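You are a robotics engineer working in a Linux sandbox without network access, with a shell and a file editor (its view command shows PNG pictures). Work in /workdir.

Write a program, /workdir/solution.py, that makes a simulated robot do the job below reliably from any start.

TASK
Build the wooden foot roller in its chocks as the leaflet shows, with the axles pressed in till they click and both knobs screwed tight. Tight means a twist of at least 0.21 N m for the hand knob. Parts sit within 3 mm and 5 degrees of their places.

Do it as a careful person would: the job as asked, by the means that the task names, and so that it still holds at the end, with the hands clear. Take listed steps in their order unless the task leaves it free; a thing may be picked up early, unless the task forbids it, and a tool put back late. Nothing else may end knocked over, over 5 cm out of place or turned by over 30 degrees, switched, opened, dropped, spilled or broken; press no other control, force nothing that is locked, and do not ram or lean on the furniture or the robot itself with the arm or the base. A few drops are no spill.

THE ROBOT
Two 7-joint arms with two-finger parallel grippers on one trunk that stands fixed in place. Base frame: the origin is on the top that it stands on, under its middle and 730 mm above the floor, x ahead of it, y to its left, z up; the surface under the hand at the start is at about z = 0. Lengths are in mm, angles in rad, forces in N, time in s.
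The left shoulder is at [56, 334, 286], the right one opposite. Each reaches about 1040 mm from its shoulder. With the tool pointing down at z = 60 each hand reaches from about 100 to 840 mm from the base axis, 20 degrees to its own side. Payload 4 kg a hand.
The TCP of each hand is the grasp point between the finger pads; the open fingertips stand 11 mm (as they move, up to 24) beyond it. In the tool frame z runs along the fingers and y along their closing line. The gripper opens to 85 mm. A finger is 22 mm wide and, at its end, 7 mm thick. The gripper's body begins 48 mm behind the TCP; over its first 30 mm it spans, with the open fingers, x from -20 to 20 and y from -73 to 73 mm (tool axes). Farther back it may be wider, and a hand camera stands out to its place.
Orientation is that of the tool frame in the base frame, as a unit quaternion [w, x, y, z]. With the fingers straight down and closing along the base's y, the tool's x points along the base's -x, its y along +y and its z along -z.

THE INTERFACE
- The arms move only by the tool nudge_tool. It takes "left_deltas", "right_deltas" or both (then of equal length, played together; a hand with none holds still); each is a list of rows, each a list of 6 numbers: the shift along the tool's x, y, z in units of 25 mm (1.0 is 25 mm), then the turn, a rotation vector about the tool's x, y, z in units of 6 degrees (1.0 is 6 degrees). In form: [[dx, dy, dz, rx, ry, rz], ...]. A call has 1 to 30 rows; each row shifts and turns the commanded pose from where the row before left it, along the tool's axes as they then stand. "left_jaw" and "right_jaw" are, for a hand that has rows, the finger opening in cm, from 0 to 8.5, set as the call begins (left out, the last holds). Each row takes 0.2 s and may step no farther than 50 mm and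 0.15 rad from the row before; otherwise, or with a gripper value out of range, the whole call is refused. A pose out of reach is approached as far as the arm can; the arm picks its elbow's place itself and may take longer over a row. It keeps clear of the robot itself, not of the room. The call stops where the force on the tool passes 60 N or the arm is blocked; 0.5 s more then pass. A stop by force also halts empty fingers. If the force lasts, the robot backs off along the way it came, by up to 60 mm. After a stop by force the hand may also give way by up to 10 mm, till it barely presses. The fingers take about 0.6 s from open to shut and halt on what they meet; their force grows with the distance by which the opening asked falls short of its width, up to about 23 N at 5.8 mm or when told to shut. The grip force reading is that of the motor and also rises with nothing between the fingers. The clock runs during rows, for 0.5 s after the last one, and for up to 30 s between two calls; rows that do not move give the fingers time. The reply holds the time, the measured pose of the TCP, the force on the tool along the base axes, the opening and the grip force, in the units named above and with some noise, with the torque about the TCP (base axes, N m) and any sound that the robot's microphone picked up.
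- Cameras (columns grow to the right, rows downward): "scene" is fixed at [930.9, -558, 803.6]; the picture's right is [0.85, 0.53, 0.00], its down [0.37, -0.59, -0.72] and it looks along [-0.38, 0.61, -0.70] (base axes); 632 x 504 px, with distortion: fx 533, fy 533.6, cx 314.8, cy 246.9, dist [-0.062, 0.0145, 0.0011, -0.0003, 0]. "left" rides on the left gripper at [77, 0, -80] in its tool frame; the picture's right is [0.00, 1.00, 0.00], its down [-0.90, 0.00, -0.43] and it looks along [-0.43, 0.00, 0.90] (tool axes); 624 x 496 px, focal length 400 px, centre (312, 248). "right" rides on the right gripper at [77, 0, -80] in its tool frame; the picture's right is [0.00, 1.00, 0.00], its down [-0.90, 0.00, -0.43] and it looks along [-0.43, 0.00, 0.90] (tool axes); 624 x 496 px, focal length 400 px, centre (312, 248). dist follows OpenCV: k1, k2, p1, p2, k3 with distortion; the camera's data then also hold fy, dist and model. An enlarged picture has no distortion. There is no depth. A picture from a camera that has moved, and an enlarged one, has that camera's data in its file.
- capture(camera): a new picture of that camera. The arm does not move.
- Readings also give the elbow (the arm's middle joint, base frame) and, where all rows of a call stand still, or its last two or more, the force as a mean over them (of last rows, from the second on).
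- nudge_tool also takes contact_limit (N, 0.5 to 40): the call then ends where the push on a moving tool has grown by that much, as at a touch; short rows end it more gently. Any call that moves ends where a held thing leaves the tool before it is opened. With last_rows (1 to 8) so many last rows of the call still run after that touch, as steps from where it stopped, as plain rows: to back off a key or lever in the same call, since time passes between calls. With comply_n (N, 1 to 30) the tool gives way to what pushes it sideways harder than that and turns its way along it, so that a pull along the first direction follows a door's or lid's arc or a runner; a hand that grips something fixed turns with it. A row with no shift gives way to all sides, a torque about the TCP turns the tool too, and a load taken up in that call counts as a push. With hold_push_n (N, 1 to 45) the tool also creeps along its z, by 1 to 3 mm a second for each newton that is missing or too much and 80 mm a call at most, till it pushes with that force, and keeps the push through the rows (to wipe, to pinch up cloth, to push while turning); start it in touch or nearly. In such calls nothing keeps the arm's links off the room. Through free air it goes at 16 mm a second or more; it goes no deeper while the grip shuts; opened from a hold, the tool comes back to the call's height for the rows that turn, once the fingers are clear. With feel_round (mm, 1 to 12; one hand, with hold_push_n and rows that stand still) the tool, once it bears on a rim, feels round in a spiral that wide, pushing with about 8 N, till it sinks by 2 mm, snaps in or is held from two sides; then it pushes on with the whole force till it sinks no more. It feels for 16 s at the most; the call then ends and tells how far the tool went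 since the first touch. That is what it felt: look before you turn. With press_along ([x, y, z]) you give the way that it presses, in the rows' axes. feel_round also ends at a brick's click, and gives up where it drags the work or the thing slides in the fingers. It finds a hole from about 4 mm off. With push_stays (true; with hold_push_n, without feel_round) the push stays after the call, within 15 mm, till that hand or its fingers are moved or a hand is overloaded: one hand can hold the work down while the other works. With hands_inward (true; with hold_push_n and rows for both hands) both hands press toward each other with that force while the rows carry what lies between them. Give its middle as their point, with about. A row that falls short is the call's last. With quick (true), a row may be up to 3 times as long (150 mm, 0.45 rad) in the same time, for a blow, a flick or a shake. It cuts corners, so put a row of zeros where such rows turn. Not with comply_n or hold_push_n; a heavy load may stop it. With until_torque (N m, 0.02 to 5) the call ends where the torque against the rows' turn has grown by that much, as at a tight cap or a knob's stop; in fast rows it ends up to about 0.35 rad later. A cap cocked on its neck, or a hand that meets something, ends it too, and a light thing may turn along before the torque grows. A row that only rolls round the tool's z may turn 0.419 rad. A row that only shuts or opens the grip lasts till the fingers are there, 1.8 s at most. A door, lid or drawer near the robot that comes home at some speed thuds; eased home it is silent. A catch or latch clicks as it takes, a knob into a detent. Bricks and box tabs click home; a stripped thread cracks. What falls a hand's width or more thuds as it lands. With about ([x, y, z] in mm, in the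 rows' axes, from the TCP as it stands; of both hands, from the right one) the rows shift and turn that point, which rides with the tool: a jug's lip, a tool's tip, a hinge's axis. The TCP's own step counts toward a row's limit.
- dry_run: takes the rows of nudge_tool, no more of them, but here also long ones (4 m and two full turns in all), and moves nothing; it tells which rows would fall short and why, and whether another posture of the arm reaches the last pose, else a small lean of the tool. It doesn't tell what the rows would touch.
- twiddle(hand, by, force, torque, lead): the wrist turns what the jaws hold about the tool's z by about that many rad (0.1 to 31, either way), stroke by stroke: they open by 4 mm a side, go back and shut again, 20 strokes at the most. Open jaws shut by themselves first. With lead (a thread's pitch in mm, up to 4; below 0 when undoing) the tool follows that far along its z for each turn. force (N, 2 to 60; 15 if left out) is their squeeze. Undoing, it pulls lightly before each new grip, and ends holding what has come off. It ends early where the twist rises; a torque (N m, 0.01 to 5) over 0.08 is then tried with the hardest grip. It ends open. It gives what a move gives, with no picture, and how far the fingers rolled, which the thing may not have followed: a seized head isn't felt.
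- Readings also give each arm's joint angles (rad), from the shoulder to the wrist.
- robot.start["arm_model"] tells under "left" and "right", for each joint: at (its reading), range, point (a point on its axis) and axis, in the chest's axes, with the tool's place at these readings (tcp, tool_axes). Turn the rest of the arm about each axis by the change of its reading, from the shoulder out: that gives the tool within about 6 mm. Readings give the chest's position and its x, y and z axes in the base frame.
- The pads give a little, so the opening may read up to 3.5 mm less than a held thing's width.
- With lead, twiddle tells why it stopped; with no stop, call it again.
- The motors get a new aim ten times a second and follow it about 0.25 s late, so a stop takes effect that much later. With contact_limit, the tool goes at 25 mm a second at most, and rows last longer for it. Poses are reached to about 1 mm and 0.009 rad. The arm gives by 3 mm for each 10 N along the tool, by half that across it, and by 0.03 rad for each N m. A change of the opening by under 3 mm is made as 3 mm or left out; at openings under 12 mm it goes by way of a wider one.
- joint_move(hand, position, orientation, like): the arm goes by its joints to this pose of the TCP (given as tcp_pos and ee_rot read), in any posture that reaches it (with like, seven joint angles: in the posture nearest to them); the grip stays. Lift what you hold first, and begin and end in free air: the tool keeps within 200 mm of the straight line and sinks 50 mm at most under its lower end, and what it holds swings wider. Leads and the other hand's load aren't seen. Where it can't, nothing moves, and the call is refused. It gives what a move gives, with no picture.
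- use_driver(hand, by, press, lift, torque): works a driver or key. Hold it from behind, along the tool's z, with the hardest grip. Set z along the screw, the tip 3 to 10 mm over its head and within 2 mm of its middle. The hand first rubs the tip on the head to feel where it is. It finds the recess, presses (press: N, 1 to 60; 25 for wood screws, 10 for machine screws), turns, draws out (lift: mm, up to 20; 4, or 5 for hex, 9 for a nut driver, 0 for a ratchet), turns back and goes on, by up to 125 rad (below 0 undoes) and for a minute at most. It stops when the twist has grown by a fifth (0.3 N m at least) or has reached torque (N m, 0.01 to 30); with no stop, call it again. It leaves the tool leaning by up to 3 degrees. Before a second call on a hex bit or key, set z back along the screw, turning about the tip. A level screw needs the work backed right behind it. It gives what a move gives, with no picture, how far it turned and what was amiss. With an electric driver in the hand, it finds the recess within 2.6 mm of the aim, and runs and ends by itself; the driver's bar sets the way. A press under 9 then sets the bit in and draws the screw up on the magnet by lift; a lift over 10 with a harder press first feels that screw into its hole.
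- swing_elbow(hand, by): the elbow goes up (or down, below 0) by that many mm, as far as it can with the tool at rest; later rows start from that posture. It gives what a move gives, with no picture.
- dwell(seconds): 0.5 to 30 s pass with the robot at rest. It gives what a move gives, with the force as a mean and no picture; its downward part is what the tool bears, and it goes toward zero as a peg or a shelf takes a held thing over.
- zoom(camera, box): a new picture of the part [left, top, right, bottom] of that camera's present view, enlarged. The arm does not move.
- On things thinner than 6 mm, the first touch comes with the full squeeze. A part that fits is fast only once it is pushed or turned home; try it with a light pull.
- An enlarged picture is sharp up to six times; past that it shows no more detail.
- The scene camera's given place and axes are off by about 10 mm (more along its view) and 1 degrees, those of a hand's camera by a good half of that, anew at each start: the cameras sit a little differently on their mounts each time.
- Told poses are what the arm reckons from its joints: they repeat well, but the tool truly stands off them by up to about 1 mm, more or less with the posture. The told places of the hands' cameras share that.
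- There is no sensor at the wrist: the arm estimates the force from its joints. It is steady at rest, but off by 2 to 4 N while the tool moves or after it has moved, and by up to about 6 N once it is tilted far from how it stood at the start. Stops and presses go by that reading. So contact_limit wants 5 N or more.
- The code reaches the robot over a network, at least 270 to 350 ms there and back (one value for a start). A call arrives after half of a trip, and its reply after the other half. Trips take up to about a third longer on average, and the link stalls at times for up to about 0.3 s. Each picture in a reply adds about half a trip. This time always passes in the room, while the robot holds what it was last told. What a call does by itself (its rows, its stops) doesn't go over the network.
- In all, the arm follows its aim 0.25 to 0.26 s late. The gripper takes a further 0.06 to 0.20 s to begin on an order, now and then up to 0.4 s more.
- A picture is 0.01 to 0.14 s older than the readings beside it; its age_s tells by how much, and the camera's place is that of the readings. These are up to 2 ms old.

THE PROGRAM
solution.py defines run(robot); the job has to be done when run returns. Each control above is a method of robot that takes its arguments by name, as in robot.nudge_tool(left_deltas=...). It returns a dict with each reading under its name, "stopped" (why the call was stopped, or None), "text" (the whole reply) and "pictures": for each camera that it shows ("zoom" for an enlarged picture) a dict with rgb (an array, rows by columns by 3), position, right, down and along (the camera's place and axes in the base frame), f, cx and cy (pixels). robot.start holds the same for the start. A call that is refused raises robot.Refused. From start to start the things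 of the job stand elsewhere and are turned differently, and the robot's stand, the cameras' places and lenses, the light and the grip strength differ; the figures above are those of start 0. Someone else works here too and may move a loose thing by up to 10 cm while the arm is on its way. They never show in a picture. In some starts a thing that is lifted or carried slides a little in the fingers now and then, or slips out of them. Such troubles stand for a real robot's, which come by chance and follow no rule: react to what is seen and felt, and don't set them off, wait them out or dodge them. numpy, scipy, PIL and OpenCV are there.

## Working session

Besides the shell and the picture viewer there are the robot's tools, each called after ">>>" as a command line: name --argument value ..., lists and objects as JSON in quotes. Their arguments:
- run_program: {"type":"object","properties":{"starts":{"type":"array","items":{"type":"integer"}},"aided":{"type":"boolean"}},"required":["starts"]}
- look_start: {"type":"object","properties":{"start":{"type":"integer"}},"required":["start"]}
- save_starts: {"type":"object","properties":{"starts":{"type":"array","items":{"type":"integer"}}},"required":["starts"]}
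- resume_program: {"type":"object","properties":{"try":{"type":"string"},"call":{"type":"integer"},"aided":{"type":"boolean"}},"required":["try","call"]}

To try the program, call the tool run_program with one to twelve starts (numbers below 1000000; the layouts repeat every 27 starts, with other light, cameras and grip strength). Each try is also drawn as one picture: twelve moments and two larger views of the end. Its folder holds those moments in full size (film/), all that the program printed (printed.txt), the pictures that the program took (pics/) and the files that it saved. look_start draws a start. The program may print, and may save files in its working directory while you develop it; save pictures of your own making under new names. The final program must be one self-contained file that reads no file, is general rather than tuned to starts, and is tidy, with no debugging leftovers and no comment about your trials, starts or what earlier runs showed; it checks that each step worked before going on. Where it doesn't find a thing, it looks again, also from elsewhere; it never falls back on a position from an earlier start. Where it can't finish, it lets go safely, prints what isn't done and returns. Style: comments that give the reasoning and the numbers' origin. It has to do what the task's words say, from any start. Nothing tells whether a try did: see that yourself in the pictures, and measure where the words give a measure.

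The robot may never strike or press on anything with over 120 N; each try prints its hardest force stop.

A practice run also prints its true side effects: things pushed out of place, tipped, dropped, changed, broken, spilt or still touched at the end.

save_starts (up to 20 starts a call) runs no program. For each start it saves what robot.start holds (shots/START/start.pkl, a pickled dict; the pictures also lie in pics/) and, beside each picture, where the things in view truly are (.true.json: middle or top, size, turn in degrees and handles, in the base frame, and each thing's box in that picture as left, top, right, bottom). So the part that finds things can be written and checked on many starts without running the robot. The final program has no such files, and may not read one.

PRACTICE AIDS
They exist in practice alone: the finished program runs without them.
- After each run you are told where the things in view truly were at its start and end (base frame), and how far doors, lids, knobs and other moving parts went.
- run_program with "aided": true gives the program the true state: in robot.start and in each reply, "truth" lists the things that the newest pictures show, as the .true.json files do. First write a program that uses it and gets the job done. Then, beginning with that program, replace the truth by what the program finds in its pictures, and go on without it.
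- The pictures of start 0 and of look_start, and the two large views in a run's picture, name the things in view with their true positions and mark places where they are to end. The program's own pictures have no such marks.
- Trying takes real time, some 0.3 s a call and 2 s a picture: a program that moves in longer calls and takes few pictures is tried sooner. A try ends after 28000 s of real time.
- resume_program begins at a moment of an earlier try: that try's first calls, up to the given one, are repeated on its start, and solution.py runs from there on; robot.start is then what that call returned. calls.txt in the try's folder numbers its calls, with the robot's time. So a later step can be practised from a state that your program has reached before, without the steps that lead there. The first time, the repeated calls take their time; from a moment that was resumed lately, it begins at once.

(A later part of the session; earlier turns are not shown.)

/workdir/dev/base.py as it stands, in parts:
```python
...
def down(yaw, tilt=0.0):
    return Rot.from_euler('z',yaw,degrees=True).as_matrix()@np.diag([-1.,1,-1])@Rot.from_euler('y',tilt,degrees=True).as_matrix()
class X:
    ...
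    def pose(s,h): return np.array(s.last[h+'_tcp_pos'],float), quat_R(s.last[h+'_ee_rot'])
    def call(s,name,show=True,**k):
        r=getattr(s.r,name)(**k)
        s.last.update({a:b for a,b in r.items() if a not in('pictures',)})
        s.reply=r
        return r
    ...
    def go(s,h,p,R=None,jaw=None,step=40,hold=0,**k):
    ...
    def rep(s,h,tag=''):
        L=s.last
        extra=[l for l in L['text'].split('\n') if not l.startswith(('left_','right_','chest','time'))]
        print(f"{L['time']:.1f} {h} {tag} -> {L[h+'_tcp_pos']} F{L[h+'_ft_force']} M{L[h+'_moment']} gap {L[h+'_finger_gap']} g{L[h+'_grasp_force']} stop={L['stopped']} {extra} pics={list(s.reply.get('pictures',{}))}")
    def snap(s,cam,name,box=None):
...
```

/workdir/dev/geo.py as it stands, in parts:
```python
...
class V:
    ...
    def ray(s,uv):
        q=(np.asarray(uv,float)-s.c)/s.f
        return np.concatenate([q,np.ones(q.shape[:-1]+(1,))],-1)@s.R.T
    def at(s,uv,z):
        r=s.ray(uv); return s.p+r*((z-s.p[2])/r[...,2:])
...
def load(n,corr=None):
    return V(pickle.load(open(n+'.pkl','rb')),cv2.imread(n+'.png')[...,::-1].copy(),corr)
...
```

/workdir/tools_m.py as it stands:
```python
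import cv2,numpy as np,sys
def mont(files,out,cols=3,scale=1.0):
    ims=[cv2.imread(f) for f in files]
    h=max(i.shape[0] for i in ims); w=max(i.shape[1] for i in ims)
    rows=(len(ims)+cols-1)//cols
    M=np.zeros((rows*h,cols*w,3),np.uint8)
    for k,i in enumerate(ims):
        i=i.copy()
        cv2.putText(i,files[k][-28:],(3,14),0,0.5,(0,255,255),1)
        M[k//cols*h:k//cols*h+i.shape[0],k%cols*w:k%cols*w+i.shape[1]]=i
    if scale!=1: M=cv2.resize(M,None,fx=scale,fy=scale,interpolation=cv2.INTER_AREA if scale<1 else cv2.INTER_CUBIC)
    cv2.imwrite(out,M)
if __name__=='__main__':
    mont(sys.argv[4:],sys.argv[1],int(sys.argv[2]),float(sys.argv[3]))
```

View /workdir/tmp/a.png

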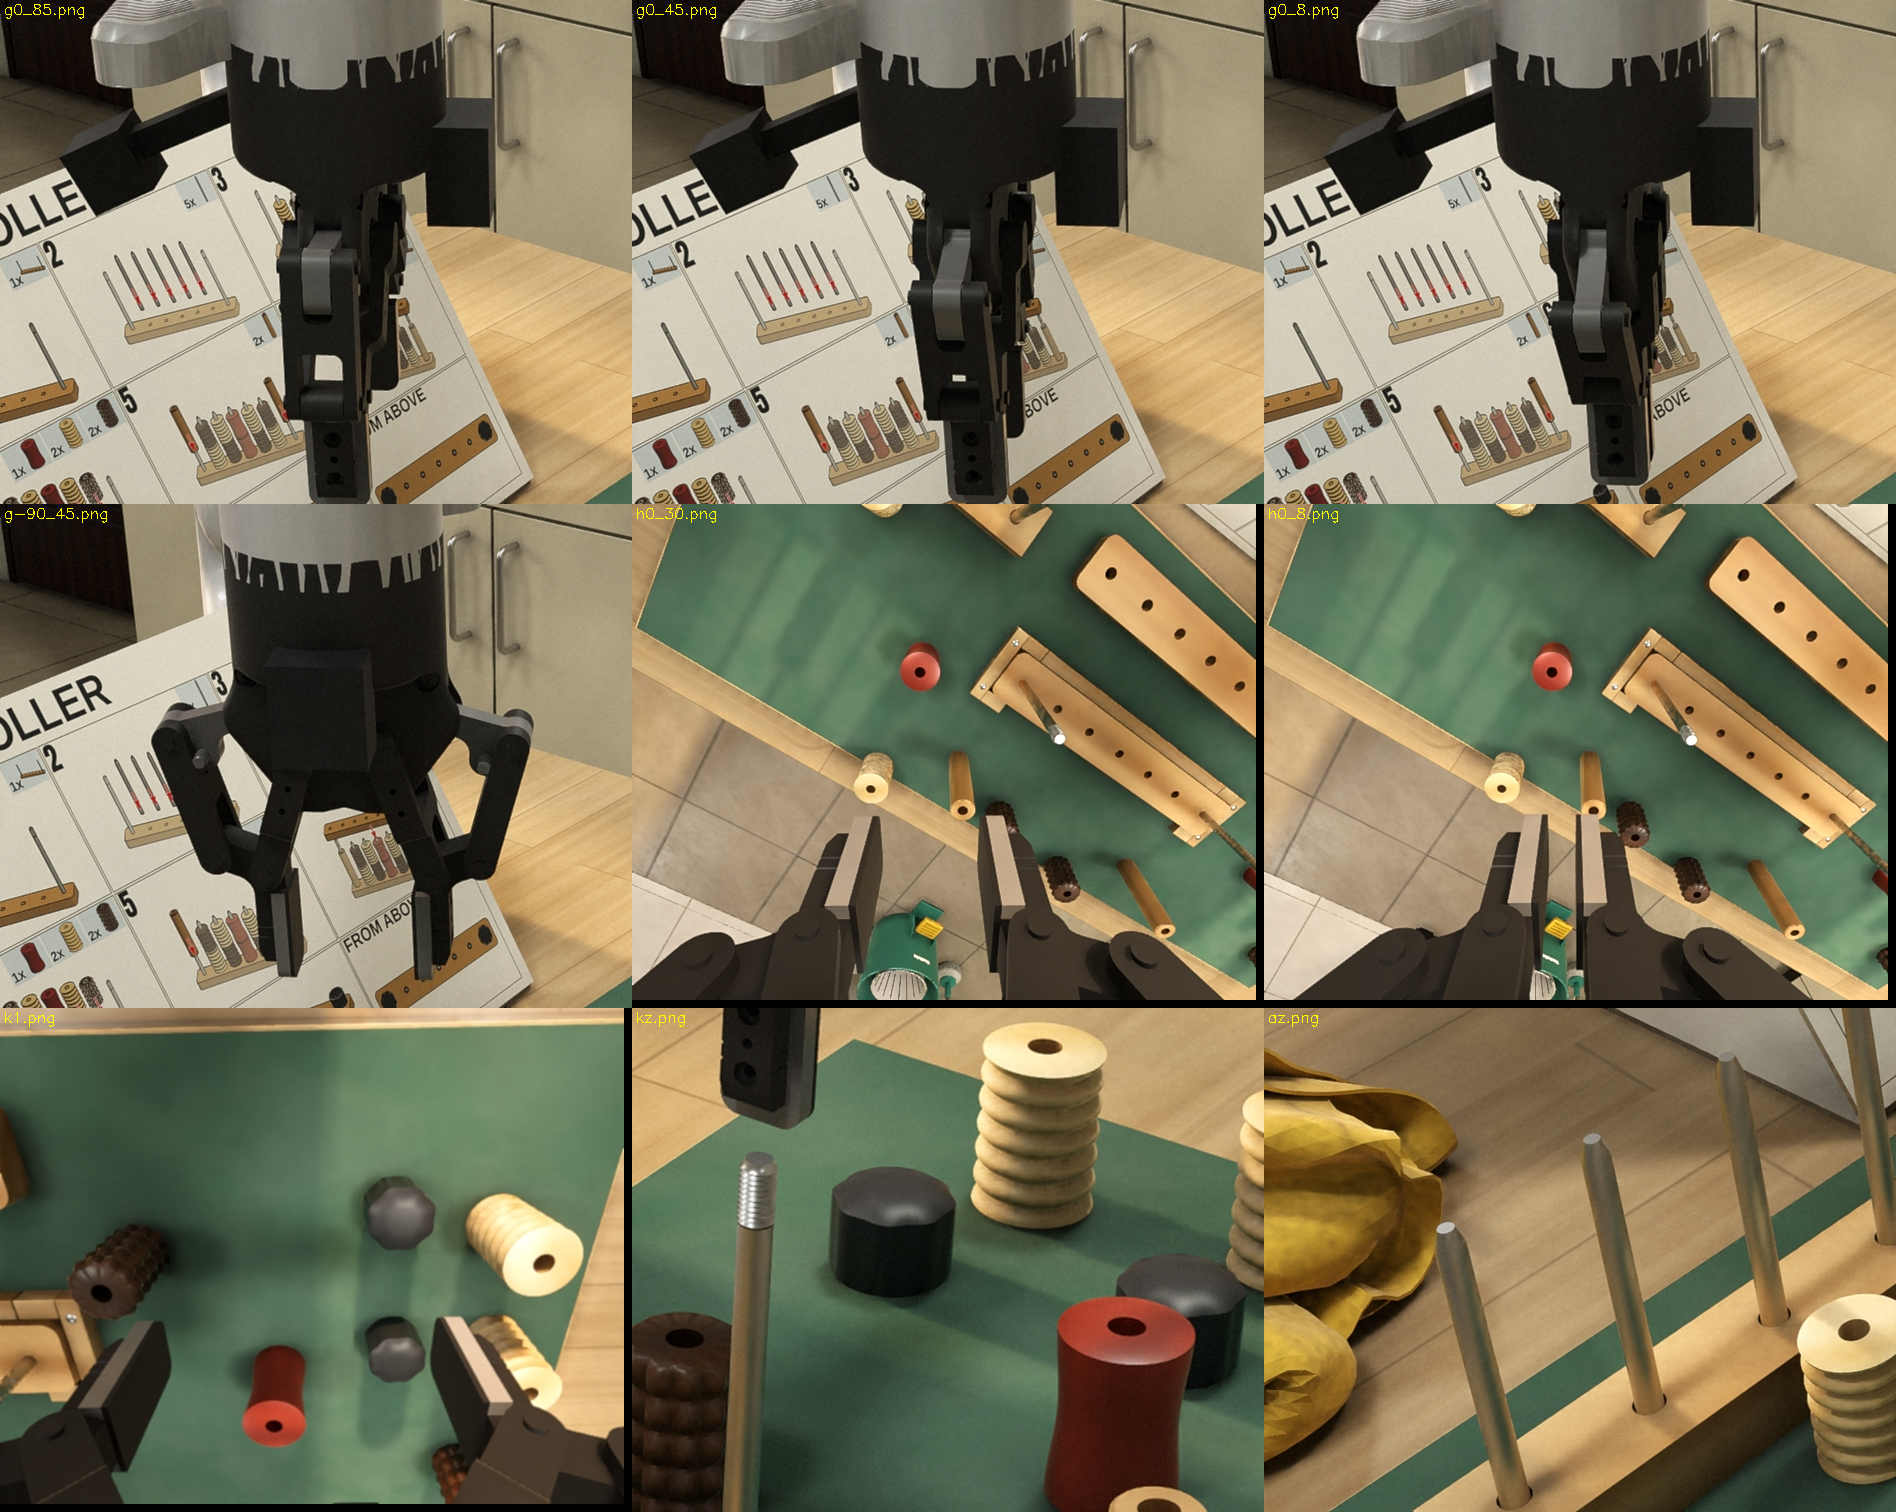

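```bash
cd /workdir; cat > tmp/g3.py <<'E'
import sys; sys.path.insert(0,'dev')
from geo import *
D='runs/005_start4/'
def tool(n,pts,plane,off=0):
    v=load(D+n); s=v.d['state']; q=s['right_ee_rot']; R=Rot.from_quat(q[1:]+q[:1]).as_matrix(); p=np.array(s['right_tcp_pos'])
    for nm,uv,*o in pts:
        r=R.T@v.ray(np.array(uv,float)); c=R.T@(v.p-p); t=((o[0] if o else off)-c[plane])/r[plane]
        print(n,nm,(c+t*r).round(1))
tool('g0_85',[('camlow',(97,213),-15),('camout',(61,158),-15),('camtop',(130,110),15),('cam in',(140,165),-15),('blocklow out',(490,226),-15),('blocklow in',(427,226),-15),('block top',(490,126),-15),('tipL',(310,500),-49),('tipR',(368,500),-49),('baseL',(232,120),0),('baseR',(446,100),0),('vision',(92,60),0),('knuckleL',(278,265),-70),('knuckleR',(362,265),-70)],1)
tool('g-90_45',[('tip in',(300,975-504),-11),('tip out',(276,975-504),-11),('tipR in',(415,980-504),-11),('padtop',(272,893-504),-11),('jointL',(255,880-504),-13),('kneeL',(203,870-504),-13),('knuckleL',(153,735-504),-15),('knuckleR',(533,730-504),-15),('kneeR',(495,872-504),-13),('palm',(345,810-504),-10),('blockL',(272,770-504),-57),('blockR',(368,770-504),-57)],0)
v=load(D+'kz')
c=v.at((892-632,1262-1008),12);print(c)
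for uv in[(830-632,1245-1008),(954-632,1250-1008),(974-632,1195-1008),(1098-632,1195-1008)]: print(v.at(uv,12))
print(v.d['along'])
print(v.px([[c[0],c[1],z] for z in (12,30,34,36,38)])+(632,1008))
E
python3 tmp/g3.py
cat > dev/e3.py <<'E'
def run(robot):
    x=X(robot)
    sc=robot.start['pictures']['scene']
    def px(P):
        q=np.array(P)-sc['position']; d=q@sc['along']
        return np.array([q@sc['right']/d*sc['f']+sc['cx'],q@sc['down']/d*sc['f']+sc['cy']])
    def zs(P,name,w=60):
        u,v=px(P); x.snap('scene',name,[u-w,v-w*.8,u+w,v+w*.8])
    h='right'
    x.go('left',[450,400,330],down(0))
    for i,(ya,k) in enumerate([(-135,2),(-180,1)]):
        R=down(-90)
        x.go(h,[437.7,ya,200],R,jaw=30)
        x.go(h,[437.7,ya,125],R,hold=2); x.snap(h,f'a{i}_0')
        x.go(h,[437.7,ya,125],R,jaw=0,hold=4); x.snap(h,f'a{i}_1')
        x.go(h,[437.7,ya,200],R,step=15); 
        x.go(h,[437.7,ya,290],R); x.snap(h,f'a{i}_2')
        x.go(h,[532,75+40*k,290],R)
        x.go(h,[532,75+40*k,143],R,hold=2); x.snap(h,f'a{i}_3'); zs([532,75+40*k,30],f'a{i}_4',30)
        r=x.go(h,[532+i*1.5,75+40*k,141],R)
        r=x.go(h,[532+i*1.5,75+40*k,120],R,step=3,contact_limit=8); print(r['text'][-400:])
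        zs([532,75+40*k,30],f'a{i}_5',30)
        r=x.call('nudge_tool',right_deltas=[[0]*6]*10,hold_push_n=25,**({'feel_round':4} if i else {})); x.rep(h,'push')
        r=x.call('nudge_tool',right_deltas=[[0]*6]*10,hold_push_n=40); x.rep(h,'push')
        x.snap(h,f'a{i}_6'); zs([532,75+40*k,90],f'a{i}_7',60)
        p=x.pose(h)[0]
        x.go(h,p,R,jaw=30,hold=3)
        x.go(h,[p[0],p[1],220],R); x.snap(h,f'a{i}_8')
E
cat dev/base.py dev/e3.py > solution.py
```

```text
g0_85 camlow [ 75.  -15.  -72.3]
g0_85 camout [ 84.8 -15.  -92.5]
g0_85 camtop [ 66.9  15.  -99. ]
g0_85 cam in [ 57.8 -15.  -90.1]
g0_85 blocklow out [-62.  -15.  -68.6]
g0_85 blocklow in [-40.  -15.  -68.4]
g0_85 block top [ -63.   -15.  -104.9]
g0_85 tipL [  2.8 -49.   23.1]
g0_85 tipR [-18.1 -49.   22.9]
g0_85 baseL [  27.7    0.  -101. ]
g0_85 baseR [ -47.     0.  -108.7]
g0_85 vision [  73.7    0.  -122.1]
g0_85 knuckleL [  2.6 -70.  -77.9]
g0_85 knuckleR [-24.5 -70.  -78.1]
g-90_45 tip in [-11.  -12.4  33.8]
g-90_45 tip out [-11.  -21.5  33.9]
g-90_45 tipR in [-11.   31.1  35.4]
g-90_45 padtop [-11.  -20.   -1.2]
g-90_45 jointL [-13.  -25.3  -7.5]
g-90_45 kneeL [-13.  -44.1 -11.4]
g-90_45 knuckleL [-15.  -55.6 -65.4]
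g-90_45 knuckleR [-15.   77.9 -68.4]
g-90_45 kneeR [-13.   62.9 -11.8]
g-90_45 palm [-10.    9.2 -34.7]
g-90_45 blockL [-57.   -6.  -71.3]
g-90_45 blockR [-57.   25.7 -71.6]
[481.66994794 363.04096529  12.        ]
[464.74671209 361.14887825  12.        ]
[490.98681167 377.3923035   12.        ]
[480.61325937 404.78992914  12.        ]
[506.00159882 423.53611558  12.        ]
[-0.5097  0.6903 -0.5135]
[[ 892.         1262.        ]
 [ 895.92819285 1198.7507214 ]
 [ 896.80914957 1184.56611311]
 [ 897.25073323 1177.45601214]
 [ 897.69305622 1170.3340069 ]]
```

>>> run_program --starts '[4]'

```text
start 4: the program ran to its end; ended at 86 s after 45 calls; force stops 0; side effects: none; picture: runs/006_start4/film.png
truly, at the start (base frame, mm): ribbed roller middle [480.0, -227.0, 35.0], turned 79.0 degrees; studded roller middle [474.0, 265.0, 35.0], turned 98.0 degrees; waisted roller middle [553.0, 333.0, 35.0], turned -30.0 degrees; studded roller middle [659.0, 28.0, 35.0], turned 170.0 degrees; ribbed roller middle [535.0, 458.0, 35.0], turned 2.0 degrees; studded roller middle [679.0, 129.0, 35.0], turned 171.0 degrees; ribbed roller middle [687.0, -108.0, 35.0], turned -21.0 degrees; waisted roller middle [570.0, -131.0, 35.0], turned 134.0 degrees; ribbed roller middle [464.0, 449.0, 35.0], turned 91.0 degrees; studded roller middle [636.0, 449.0, 35.0], turned 142.0 degrees; spacer middle [633.0, -45.0, 59.0], turned 90.0 degrees; spacer middle [633.0, 195.0, 59.0], turned 90.0 degrees; side rail with holes middle [423.0, 75.0, 20.0], turned 90.0 degrees; axle middle [438.0, -315.0, 76.0], turned 90.0 degrees; axle middle [438.0, -270.0, 76.0], turned 90.0 degrees; axle middle [438.0, -225.0, 76.0], turned 90.0 degrees
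truly, at the end (base frame, mm): ribbed roller middle [480.0, -227.0, 35.0], turned 79.0 degrees; studded roller middle [474.0, 265.0, 35.0], turned 98.0 degrees; waisted roller middle [553.0, 333.0, 35.0], turned -30.0 degrees; studded roller middle [659.0, 28.0, 35.0], turned 170.0 degrees; ribbed roller middle [535.0, 458.0, 35.0], turned 2.0 degrees; studded roller middle [679.0, 129.0, 35.0], turned 171.0 degrees; ribbed roller middle [687.0, -108.0, 35.0], turned -21.0 degrees; waisted roller middle [570.0, -131.0, 35.0], turned 134.0 degrees; ribbed roller middle [464.0, 449.0, 35.0], turned 91.0 degrees; studded roller middle [636.0, 449.0, 35.0], turned 142.0 degrees; spacer middle [633.0, -45.0, 59.0], turned 90.0 degrees; spacer middle [633.0, 195.0, 59.0], turned 90.0 degrees; side rail with holes middle [423.0, 75.0, 20.0], turned 90.0 degrees; axle middle [438.0, -315.0, 76.0], turned 90.0 degrees; axle middle [438.0, -270.0, 76.0], turned 90.0 degrees; axle middle [438.0, -225.0, 76.0], turned 90.0 degrees
7.6, -180.8, 289.9] F[0.2, -0.6, -0.5] M[-0.05, 0.07, 0.0] gap 8.0 g20.2 stop=None ["right joints allow a turn about the tool's z of: [4.189, -2.967]"] pics=[]
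52.5 right go [532 115 290] -> [531.1, 116.5, 290.4] F[-0.3, -0.3, 0.1] M[0.04, -0.14, 0.14] gap 8.0 g20.9 stop=None ["right joints allow a turn about the tool's z of: [3.84, -2.443]"] pics=[]
54.7 right go [532 115 143] -> [532.5, 113.7, 142.8] F[-0.3, 0.4, -0.1] M[-0.1, -0.03, 0.12] gap 8.0 g20.8 stop=None ["right joints allow a turn about the tool's z of: [3.84, -2.618]"] pics=[]
57.0 right go [533.5 115.  141. ] -> [533.5, 114.8, 141.2] F[0.1, 0.6, -0.2] M[-0.27, 0.05, 0.02] gap 8.0 g20.7 stop=None ["right joints allow a turn about the tool's z of: [3.84, -2.618]"] pics=[]
58.9 right go [533.5 115.  120. ] -> [533.1, 115.6, 135.9] F[-0.2, -0.5, -0.5] M[0.1, 0.1, 0.18] gap 8.0 g21.4 stop=stopped in row 6 (right hand): the force on the tool changed by as much as was asked; the commanded pose now lies on the row's line, as far along as the tool got ["right joints allow a turn about the tool's z of: [3.84, -2.618]", "stopped in row 6 (right hand): the force on the tool changed by as much as was asked; the commanded pose now lies on the row's line, as far along as the tool got"] pics=[]
 1.1, -0.862, 0.84, 0.754, 1.445, 0.48]
right_elbow: [392.9, -162.8, 481.0]
right joints allow a turn about the tool's z of: [3.84, -2.618]
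chest position: [-0.0, 0.1, 285.8]
chest axes: [[1.0, 0.0, 0.0], [0.0, 1.0, 0.0], [0.0, 0.0, 1.0]]
stopped in row 6 (right hand): the force on the tool changed by as much as was asked; the commanded pose now lies on the row's line, as far along as the tool got
77.5 right push -> [532.8, 115.2, 124.8] F[0.3, 0.6, 8.6] M[-0.14, 0.35, 0.0] gap 8.0 g20.9 stop=None ["right joints allow a turn about the tool's z of: [3.84, -2.618]", 'the right tool went since the first touch: [-0.8, -0.5, -2.0]'] pics=[]
80.3 right push -> [533.0, 117.2, 87.3] F[-8.7, -6.7, 35.8] M[-0.4, 0.43, 0.02] gap 8.0 g20.5 stop=None ["right joints allow a turn about the tool's z of: [4.189, -2.793]", 'heard: snap'] pics=[]
84.2 right go [533.  117.2  87.3] -> [535.8, 117.3, 87.5] F[-5.2, -7.6, 35.3] M[0.18, -0.02, 0.11] gap 30.0 g0.0 stop=None ["right joints allow a turn about the tool's z of: [4.189, -2.618]"] pics=[]
85.8 right go [533.  117.2 220. ] -> [532.8, 118.2, 193.4] F[0.2, -0.3, 1.1] M[0.03, -0.04, 0.1] gap 30.0 g0.1 stop=None ["right joints allow a turn about the tool's z of: [3.84, -2.618]"] pics=[]
```

```bash
cd /workdir/runs/006_start4; grep -v '^left\|^right_\|^chest' printed.txt | sed 's/"right joints allow[^"]*"//; s/pics=\[\]//' | cut -c1-260; python3 ../../tools_m.py ../../tmp/a.png 3 1 a0_1.png a0_2.png a0_3.png a0_4.png a0_5.png a0_7.png a1_5.png a1_7.png a1_8.png
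```

```text
2.4 left go [450 400 330] -> [450.1, 399.6, 329.6] F[0.3, 0.7, -1.4] M[-0.23, -0.01, -0.13] gap 85.3 g0.0 stop=None ["left joints allow a turn about the tool's z of: [0.698, -6.283]"] 
5.7 right go [ 437.7 -135.   200. ] -> [437.2, -134.9, 200.1] F[0.9, 1.1, -0.7] M[-0.15, 0.14, 0.06] gap 30.4 g0.0 stop=None [] 
7.2 right go [ 437.7 -135.   125. ] -> [438.1, -134.3, 125.0] F[0.4, -0.4, 0.6] M[0.04, 0.12, 0.03] gap 30.4 g0.0 stop=None [] 
9.7 right go [ 437.7 -135.   125. ] -> [438.1, -135.4, 125.0] F[-1.3, 1.2, 0.2] M[-0.17, -0.18, 0.12] gap 8.0 g20.9 stop=None [] 
12.3 right go [ 437.7 -135.   200. ] -> [437.7, -134.9, 200.4] F[0.6, 0.0, -1.1] M[0.15, 0.14, -0.02] gap 8.0 g20.6 stop=None [] 
13.9 right go [ 437.7 -135.   290. ] -> [437.5, -134.4, 290.4] F[-0.4, 0.5, -0.6] M[-0.12, 0.01, 0.06] gap 8.0 g21.1 stop=None [] 
17.4 right go [532 155 290] -> [527.9, 143.1, 287.9] F[0.1, 0.2, -0.8] M[-0.07, 0.03, 0.14] gap 8.0 g20.5 stop=None ['right hand out of reach, approached as far as the arm can: row 8 (row 8: joint 4 at its end (1 is at the shoulder); short by 13.0 mm and 0.0 r
19.7 right go [532 155 143] -> [531.9, 154.5, 143.3] F[-0.6, 1.1, 0.5] M[-0.36, 0.06, 0.07] gap 8.0 g20.6 stop=None [] 
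22.0 right go [532. 155. 141.] -> [531.8, 155.3, 140.6] F[-0.5, 0.1, -0.3] M[0.0, -0.06, 0.01] gap 8.0 g21.2 stop=None [] 
24.6 right go [532. 155. 120.] -> [532.4, 155.7, 126.1] F[0.5, -1.9, 0.1] M[0.15, 0.1, 0.12] gap 8.0 g20.6 stop=stopped in row 7 (right hand): the force on the tool changed by as much as was asked; the commanded pose now lies on the row's line, as far along as
71, -0.859, 0.674, 0.777, 1.494, 0.494]
right joints allow a turn about the tool's z of: [3.84, -2.618]
stopped in row 7 (right hand): the force on the tool changed by as much as was asked; the commanded pose now lies on the row's line, as far along as the tool got
28.1 right push -> [532.1, 158.0, 103.7] F[-1.7, 0.3, 16.3] M[-0.07, 0.23, 0.17] gap 8.0 g20.9 stop=None [, 'heard: snap'] 
30.9 right push -> [532.7, 159.4, 87.5] F[-7.7, -6.8, 40.4] M[-0.4, 0.79, 0.21] gap 8.0 g20.3 stop=None [] 
34.6 right go [532.7 159.4  87.5] -> [536.7, 159.7, 87.8] F[-7.5, -8.7, 39.2] M[0.39, -0.28, 0.03] gap 29.5 g0.0 stop=None [] 
36.4 right go [532.7 159.4 220. ] -> [531.9, 159.4, 189.7] F[0.6, -0.5, 0.6] M[-0.07, 0.13, 0.23] gap 29.5 g0.1 stop=None [] 
40.7 right go [ 437.7 -180.   200. ] -> [438.2, -180.0, 200.2] F[-0.9, 0.5, 0.7] M[-0.13, 0.0, 0.09] gap 29.5 g0.1 stop=None [] 
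43.1 right go [ 437.7 -180.   125. ] -> [437.6, -180.1, 124.5] F[0.0, 0.4, 0.3] M[0.02, 0.0, 0.14] gap 29.5 g0.0 stop=None [] 
45.5 right go [ 437.7 -180.   125. ] -> [437.7, -179.8, 125.9] F[0.9, 1.0, 0.6] M[-0.21, 0.11, 0.1] gap 8.0 g20.7 stop=None [] 
48.0 right go [ 437.7 -180.   200. ] -> [437.8, -180.4, 200.0] F[0.7, 0.0, -0.5] M[-0.07, 0.15, 0.1] gap 8.0 g20.7 stop=None [] 
49.4 right go [ 437.7 -180.   290. ] -> [437.6, -180.8, 289.9] F[0.2, -0.6, -0.5] M[-0.05, 0.07, 0.0] gap 8.0 g20.2 stop=None [] 
52.5 right go [532 115 290] -> [531.1, 116.5, 290.4] F[-0.3, -0.3, 0.1] M[0.04, -0.14, 0.14] gap 8.0 g20.9 stop=None [] 
54.7 right go [532 115 143] -> [532.5, 113.7, 142.8] F[-0.3, 0.4, -0.1] M[-0.1, -0.03, 0.12] gap 8.0 g20.8 stop=None [] 
57.0 right go [533.5 115.  141. ] -> [533.5, 114.8, 141.2] F[0.1, 0.6, -0.2] M[-0.27, 0.05, 0.02] gap 8.0 g20.7 stop=None [] 
58.9 right go [533.5 115.  120. ] -> [533.1, 115.6, 135.9] F[-0.2, -0.5, -0.5] M[0.1, 0.1, 0.18] gap 8.0 g21.4 stop=stopped in row 6 (right hand): the force on the tool changed by as much as was asked; the commanded pose now lies on the row's line, as far alon
 1.1, -0.862, 0.84, 0.754, 1.445, 0.48]
right joints allow a turn about the tool's z of: [3.84, -2.618]
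stopped in row 6 (right hand): the force on the tool changed by as much as was asked; the commanded pose now lies on the row's line, as far along as the tool got
77.5 right push -> [532.8, 115.2, 124.8] F[0.3, 0.6, 8.6] M[-0.14, 0.35, 0.0] gap 8.0 g20.9 stop=None [, 'the right tool went since the first touch: [-0.8, -0.5, -2.0]'] 
80.3 right push -> [533.0, 117.2, 87.3] F[-8.7, -6.7, 35.8] M[-0.4, 0.43, 0.02] gap 8.0 g20.5 stop=None [, 'heard: snap'] 
84.2 right go [533.  117.2  87.3] -> [535.8, 117.3, 87.5] F[-5.2, -7.6, 35.3] M[0.18, -0.02, 0.11] gap 30.0 g0.0 stop=None [] 
85.8 right go [533.  117.2 220. ] -> [532.8, 118.2, 193.4] F[0.2, -0.3, 1.1] M[0.03, -0.04, 0.1] gap 30.0 g0.1 stop=None [] 
```

View /workdir/tmp/a.png

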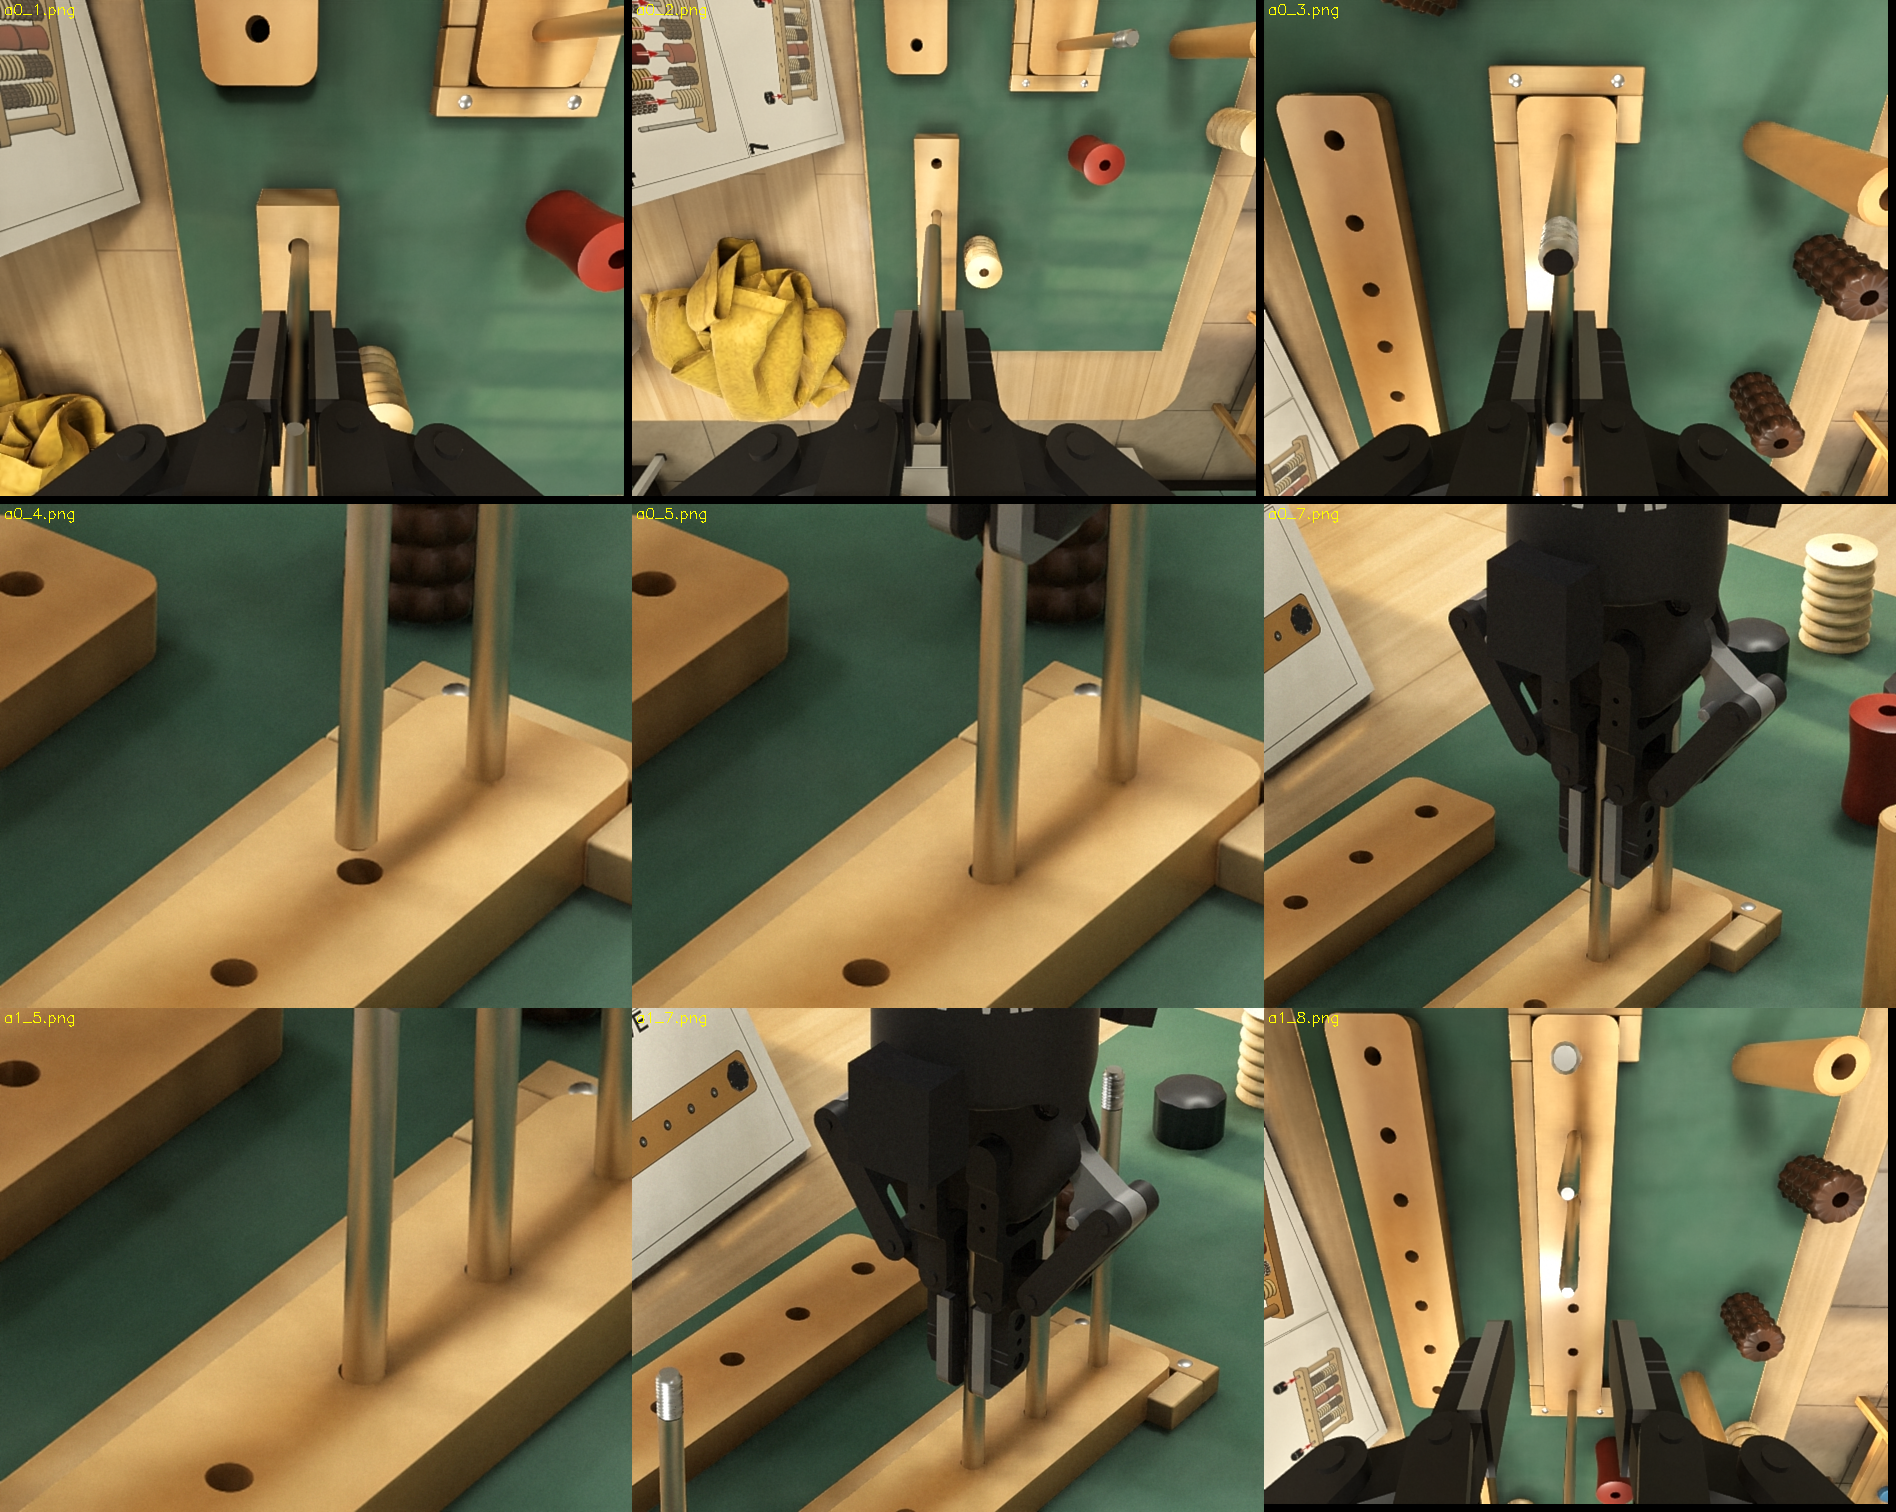

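```bash
cd /workdir
cat > dev/e4.py <<'E'
def run(robot):
    x=X(robot); h='left'
    p,R=x.pose(h); cmd=p.copy(); R=down(0)
    def mv(d,n=1,hold=0,tag=''):
        nonlocal cmd
        d=np.array(d,float); row=list(R.T@d/n/25)+[0,0,0]
        x.call('nudge_tool',left_deltas=[row]*n+[[0]*6]*hold); cmd=cmd+d
        p,Rm=x.pose(h); print(f"{x.last['time']:.1f}",d,hold,'err',(p-cmd).round(1),np.degrees(Rot.from_matrix(Rm@R.T).as_rotvec()).round(2),x.last[h+'_ft_force'])
    mv(np.array([530,100,220])-cmd,8)
    for i in range(3):
        x.call('dwell',seconds=0.5); print((x.pose(h)[0]-cmd).round(1),x.last[h+'_ft_force'])
    for d in([20,0,0],[-20,0,0],[20,0,0],[-20,0,0],[0,20,0],[0,-20,0],[0,20,0],[0,-20,0],[0,0,20],[0,0,-20],[0,0,20],[0,0,-20]): mv(d)
    for d in([20,0,0],[-20,0,0],[0,20,0],[0,-20,0],[0,0,20],[0,0,-20]): mv(d,2,4)
    for i in range(5): mv([0.3,0,0])
    for i in range(5): mv([0,0.3,0])
    for i in range(3): mv([0,0,0])
    for i in range(5): mv([0,0,-3])
    for i in range(6):
        mv([5,5,5]); t=cmd.copy()
        for k in range(3):
            mv(t-x.pose(h)[0]); print('   to target',(x.pose(h)[0]-t).round(1))
E
cat dev/base.py dev/e4.py > solution.py
```

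```text
(no output)
```

>>> run_program --starts '[2]'

```text
start 2: the program ran to its end; ended at 76 s after 64 calls; force stops 0; side effects: none; picture: runs/007_start2/film.png
truly, at the start (base frame, mm): ribbed roller middle [631.0, 44.0, 35.0], turned -170.0 degrees; studded roller middle [579.0, 248.0, 35.0], turned -64.0 degrees; waisted roller middle [608.0, 372.0, 35.0], turned -143.0 degrees; studded roller middle [545.0, -177.0, 35.0], turned 137.0 degrees; ribbed roller middle [449.0, 406.0, 35.0], turned -177.0 degrees; studded roller middle [677.0, -290.0, 35.0], turned -97.0 degrees; ribbed roller middle [620.0, -305.0, 35.0], turned -152.0 degrees; waisted roller middle [558.0, -239.0, 35.0], turned 117.0 degrees; ribbed roller middle [633.0, 234.0, 35.0], turned 123.0 degrees; studded roller middle [539.0, 357.0, 35.0], turned 72.0 degrees; spacer middle [633.0, -95.0, 59.0], turned 90.0 degrees; spacer middle [633.0, 145.0, 59.0], turned 90.0 degrees; side rail with holes middle [423.0, 25.0, 20.0], turned 90.0 degrees; axle middle [438.0, -365.0, 76.0], turned 90.0 degrees; axle middle [438.0, -320.0, 76.0], turned 90.0 degrees; axle middle [438.0, -275.0, 76.0], turned 90.0 degrees
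truly, at the end (base frame, mm): ribbed roller middle [631.0, 44.0, 35.0], turned -170.0 degrees; studded roller middle [579.0, 248.0, 35.0], turned -64.0 degrees; waisted roller middle [608.0, 372.0, 35.0], turned -143.0 degrees; studded roller middle [545.0, -177.0, 35.0], turned 137.0 degrees; ribbed roller middle [449.0, 406.0, 35.0], turned -177.0 degrees; studded roller middle [677.0, -290.0, 35.0], turned -97.0 degrees; ribbed roller middle [620.0, -305.0, 35.0], turned -152.0 degrees; waisted roller middle [558.0, -239.0, 35.0], turned 117.0 degrees; ribbed roller middle [633.0, 234.0, 35.0], turned 123.0 degrees; studded roller middle [539.0, 357.0, 35.0], turned 72.0 degrees; spacer middle [633.0, -95.0, 59.0], turned 90.0 degrees; spacer middle [633.0, 145.0, 59.0], turned 90.0 degrees; side rail with holes middle [423.0, 25.0, 20.0], turned 90.0 degrees; axle middle [438.0, -365.0, 76.0], turned 90.0 degrees; axle middle [438.0, -320.0, 76.0], turned 90.0 degrees; axle middle [438.0, -275.0, 76.0], turned 90.0 degrees
-0.11  0.  ] [-0.3, -0.7, -1.4]
   to target [ 0.2 -0.1 -0.5]
53.3 [-0.2  0.1  0.5] 0 err [ 0.7 -0.6  0.4] [-0.11 -0.11  0.  ] [-0.3, -0.7, -1.4]
   to target [ 0.2 -0.2 -0.4]
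54.4 [-0.2  0.2  0.4] 0 err [ 0.1 -0.5  0.9] [-0.11 -0.11  0.  ] [0.6, -1.1, -1.3]
   to target [-0.6  0.1  0.5]
55.4 [5. 5. 5.] 0 err [-0.2 -0.6  0.6] [-0.11 -0.11 -0.11] [2.4, -0.5, -1.7]
56.5 [ 0.2  0.6 -0.6] 0 err [ 0.5 -0.3  0.9] [-0.11 -0.11  0.  ] [2.5, -0.6, -1.3]
   to target [0.7 0.3 0.3]
57.6 [-0.7 -0.3 -0.3] 0 err [ 0.5 -1.   0.9] [-0.11 -0.11 -0.11] [2.0, -1.0, -1.0]
   to target [ 0.  -0.7  0. ]
58.6 [-9.09494702e-13  7.00000000e-01  0.00000000e+00] 0 err [-0.2 -0.6  1.2] [-0.11 -0.11  0.  ] [1.9, -0.8, -1.2]
   to target [-0.7  0.4  0.3]
59.6 [5. 5. 5.] 0 err [ 0.  -0.3  0.5] [-0.11 -0.11 -0.11] [1.0, 0.1, -1.1]
60.7 [-3.75166564e-12  3.00000000e-01 -5.00000000e-01] 0 err [ 0.1 -0.3  0.7] [-0.11 -0.11 -0.11] [1.2, 0.1, -1.1]
   to target [0.1 0.  0.2]
61.7 [-1.00000000e-01 -2.55795385e-13 -2.00000000e-01] 0 err [ 0.2 -0.3  1. ] [-0.11 -0.11  0.  ] [1.2, 0.1, -1.2]
   to target [0.1 0.  0.3]
62.8 [-1.00000000e-01 -2.55795385e-13 -3.00000000e-01] 0 err [ 0.3 -0.3  1.3] [-0.11 -0.11  0.  ] [1.2, 0.1, -1.2]
   to target [0.1 0.  0.3]
63.9 [5. 5. 5.] 0 err [-0.3 -0.5  1.1] [-0.11 -0.11 -0.11] [1.1, 0.9, -1.0]
64.9 [ 0.3  0.5 -1.1] 0 err [ 0.  -0.2  0.6] [-0.11 -0.11  0.  ] [1.5, 0.3, -0.4]
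   to target [ 0.3  0.3 -0.5]
65.9 [-0.3 -0.3  0.5] 0 err [0.2 0.  0.3] [-0.11 -0.11 -0.11] [1.5, 0.3, -0.3]
   to target [ 0.2  0.2 -0.3]
67.0 [-0.2 -0.2  0.3] 0 err [-0.2 -0.5  0.9] [-0.11 -0.11 -0.11] [1.5, 0.8, -0.6]
   to target [-0.4 -0.5  0.6]
68.0 [5. 5. 5.] 0 err [-0.3 -0.5  0.9] [-0.11 -0.11  0.  ] [2.2, 1.2, -1.1]
69.0 [ 0.3  0.5 -0.9] 0 err [ 0.1 -0.1  0.5] [-0.11 -0.11  0.  ] [0.9, 1.9, -1.1]
   to target [ 0.4  0.4 -0.4]
70.1 [-0.4 -0.4  0.4] 0 err [-0.3 -0.8  1.3] [-0.11 -0.11 -0.11] [0.7, 1.9, -0.7]
   to target [-0.4 -0.7  0.8]
71.1 [ 0.4  0.7 -0.8] 0 err [ 0.4 -0.7  1. ] [-0.11 -0.11  0.  ] [0.2, 1.6, -0.3]
   to target [ 0.7  0.1 -0.3]
72.2 [5. 5. 5.] 0 err [ 0.2 -0.4  0.9] [-0.11 -0.11  0.  ] [0.9, 1.2, -1.4]
73.3 [-0.2  0.4 -0.9] 0 err [ 0.2 -0.6  0.8] [-0.11 -0.11  0.  ] [0.4, 0.7, -1.3]
   to target [ 0.  -0.2 -0.1]
74.3 [-2.41129783e-10  2.00000000e-01  1.00000000e-01] 0 err [ 0.1 -0.8  0.5] [-0.11 -0.11 -0.11] [0.4, 0.7, -1.3]
   to target [-0.1 -0.2 -0.3]
75.5 [0.1 0.2 0.3] 0 err [-0.1 -0.5  0.8] [-0.11 -0.11 -0.11] [0.1, 0.6, -1.6]
   to target [-0.2  0.3  0.3]
```

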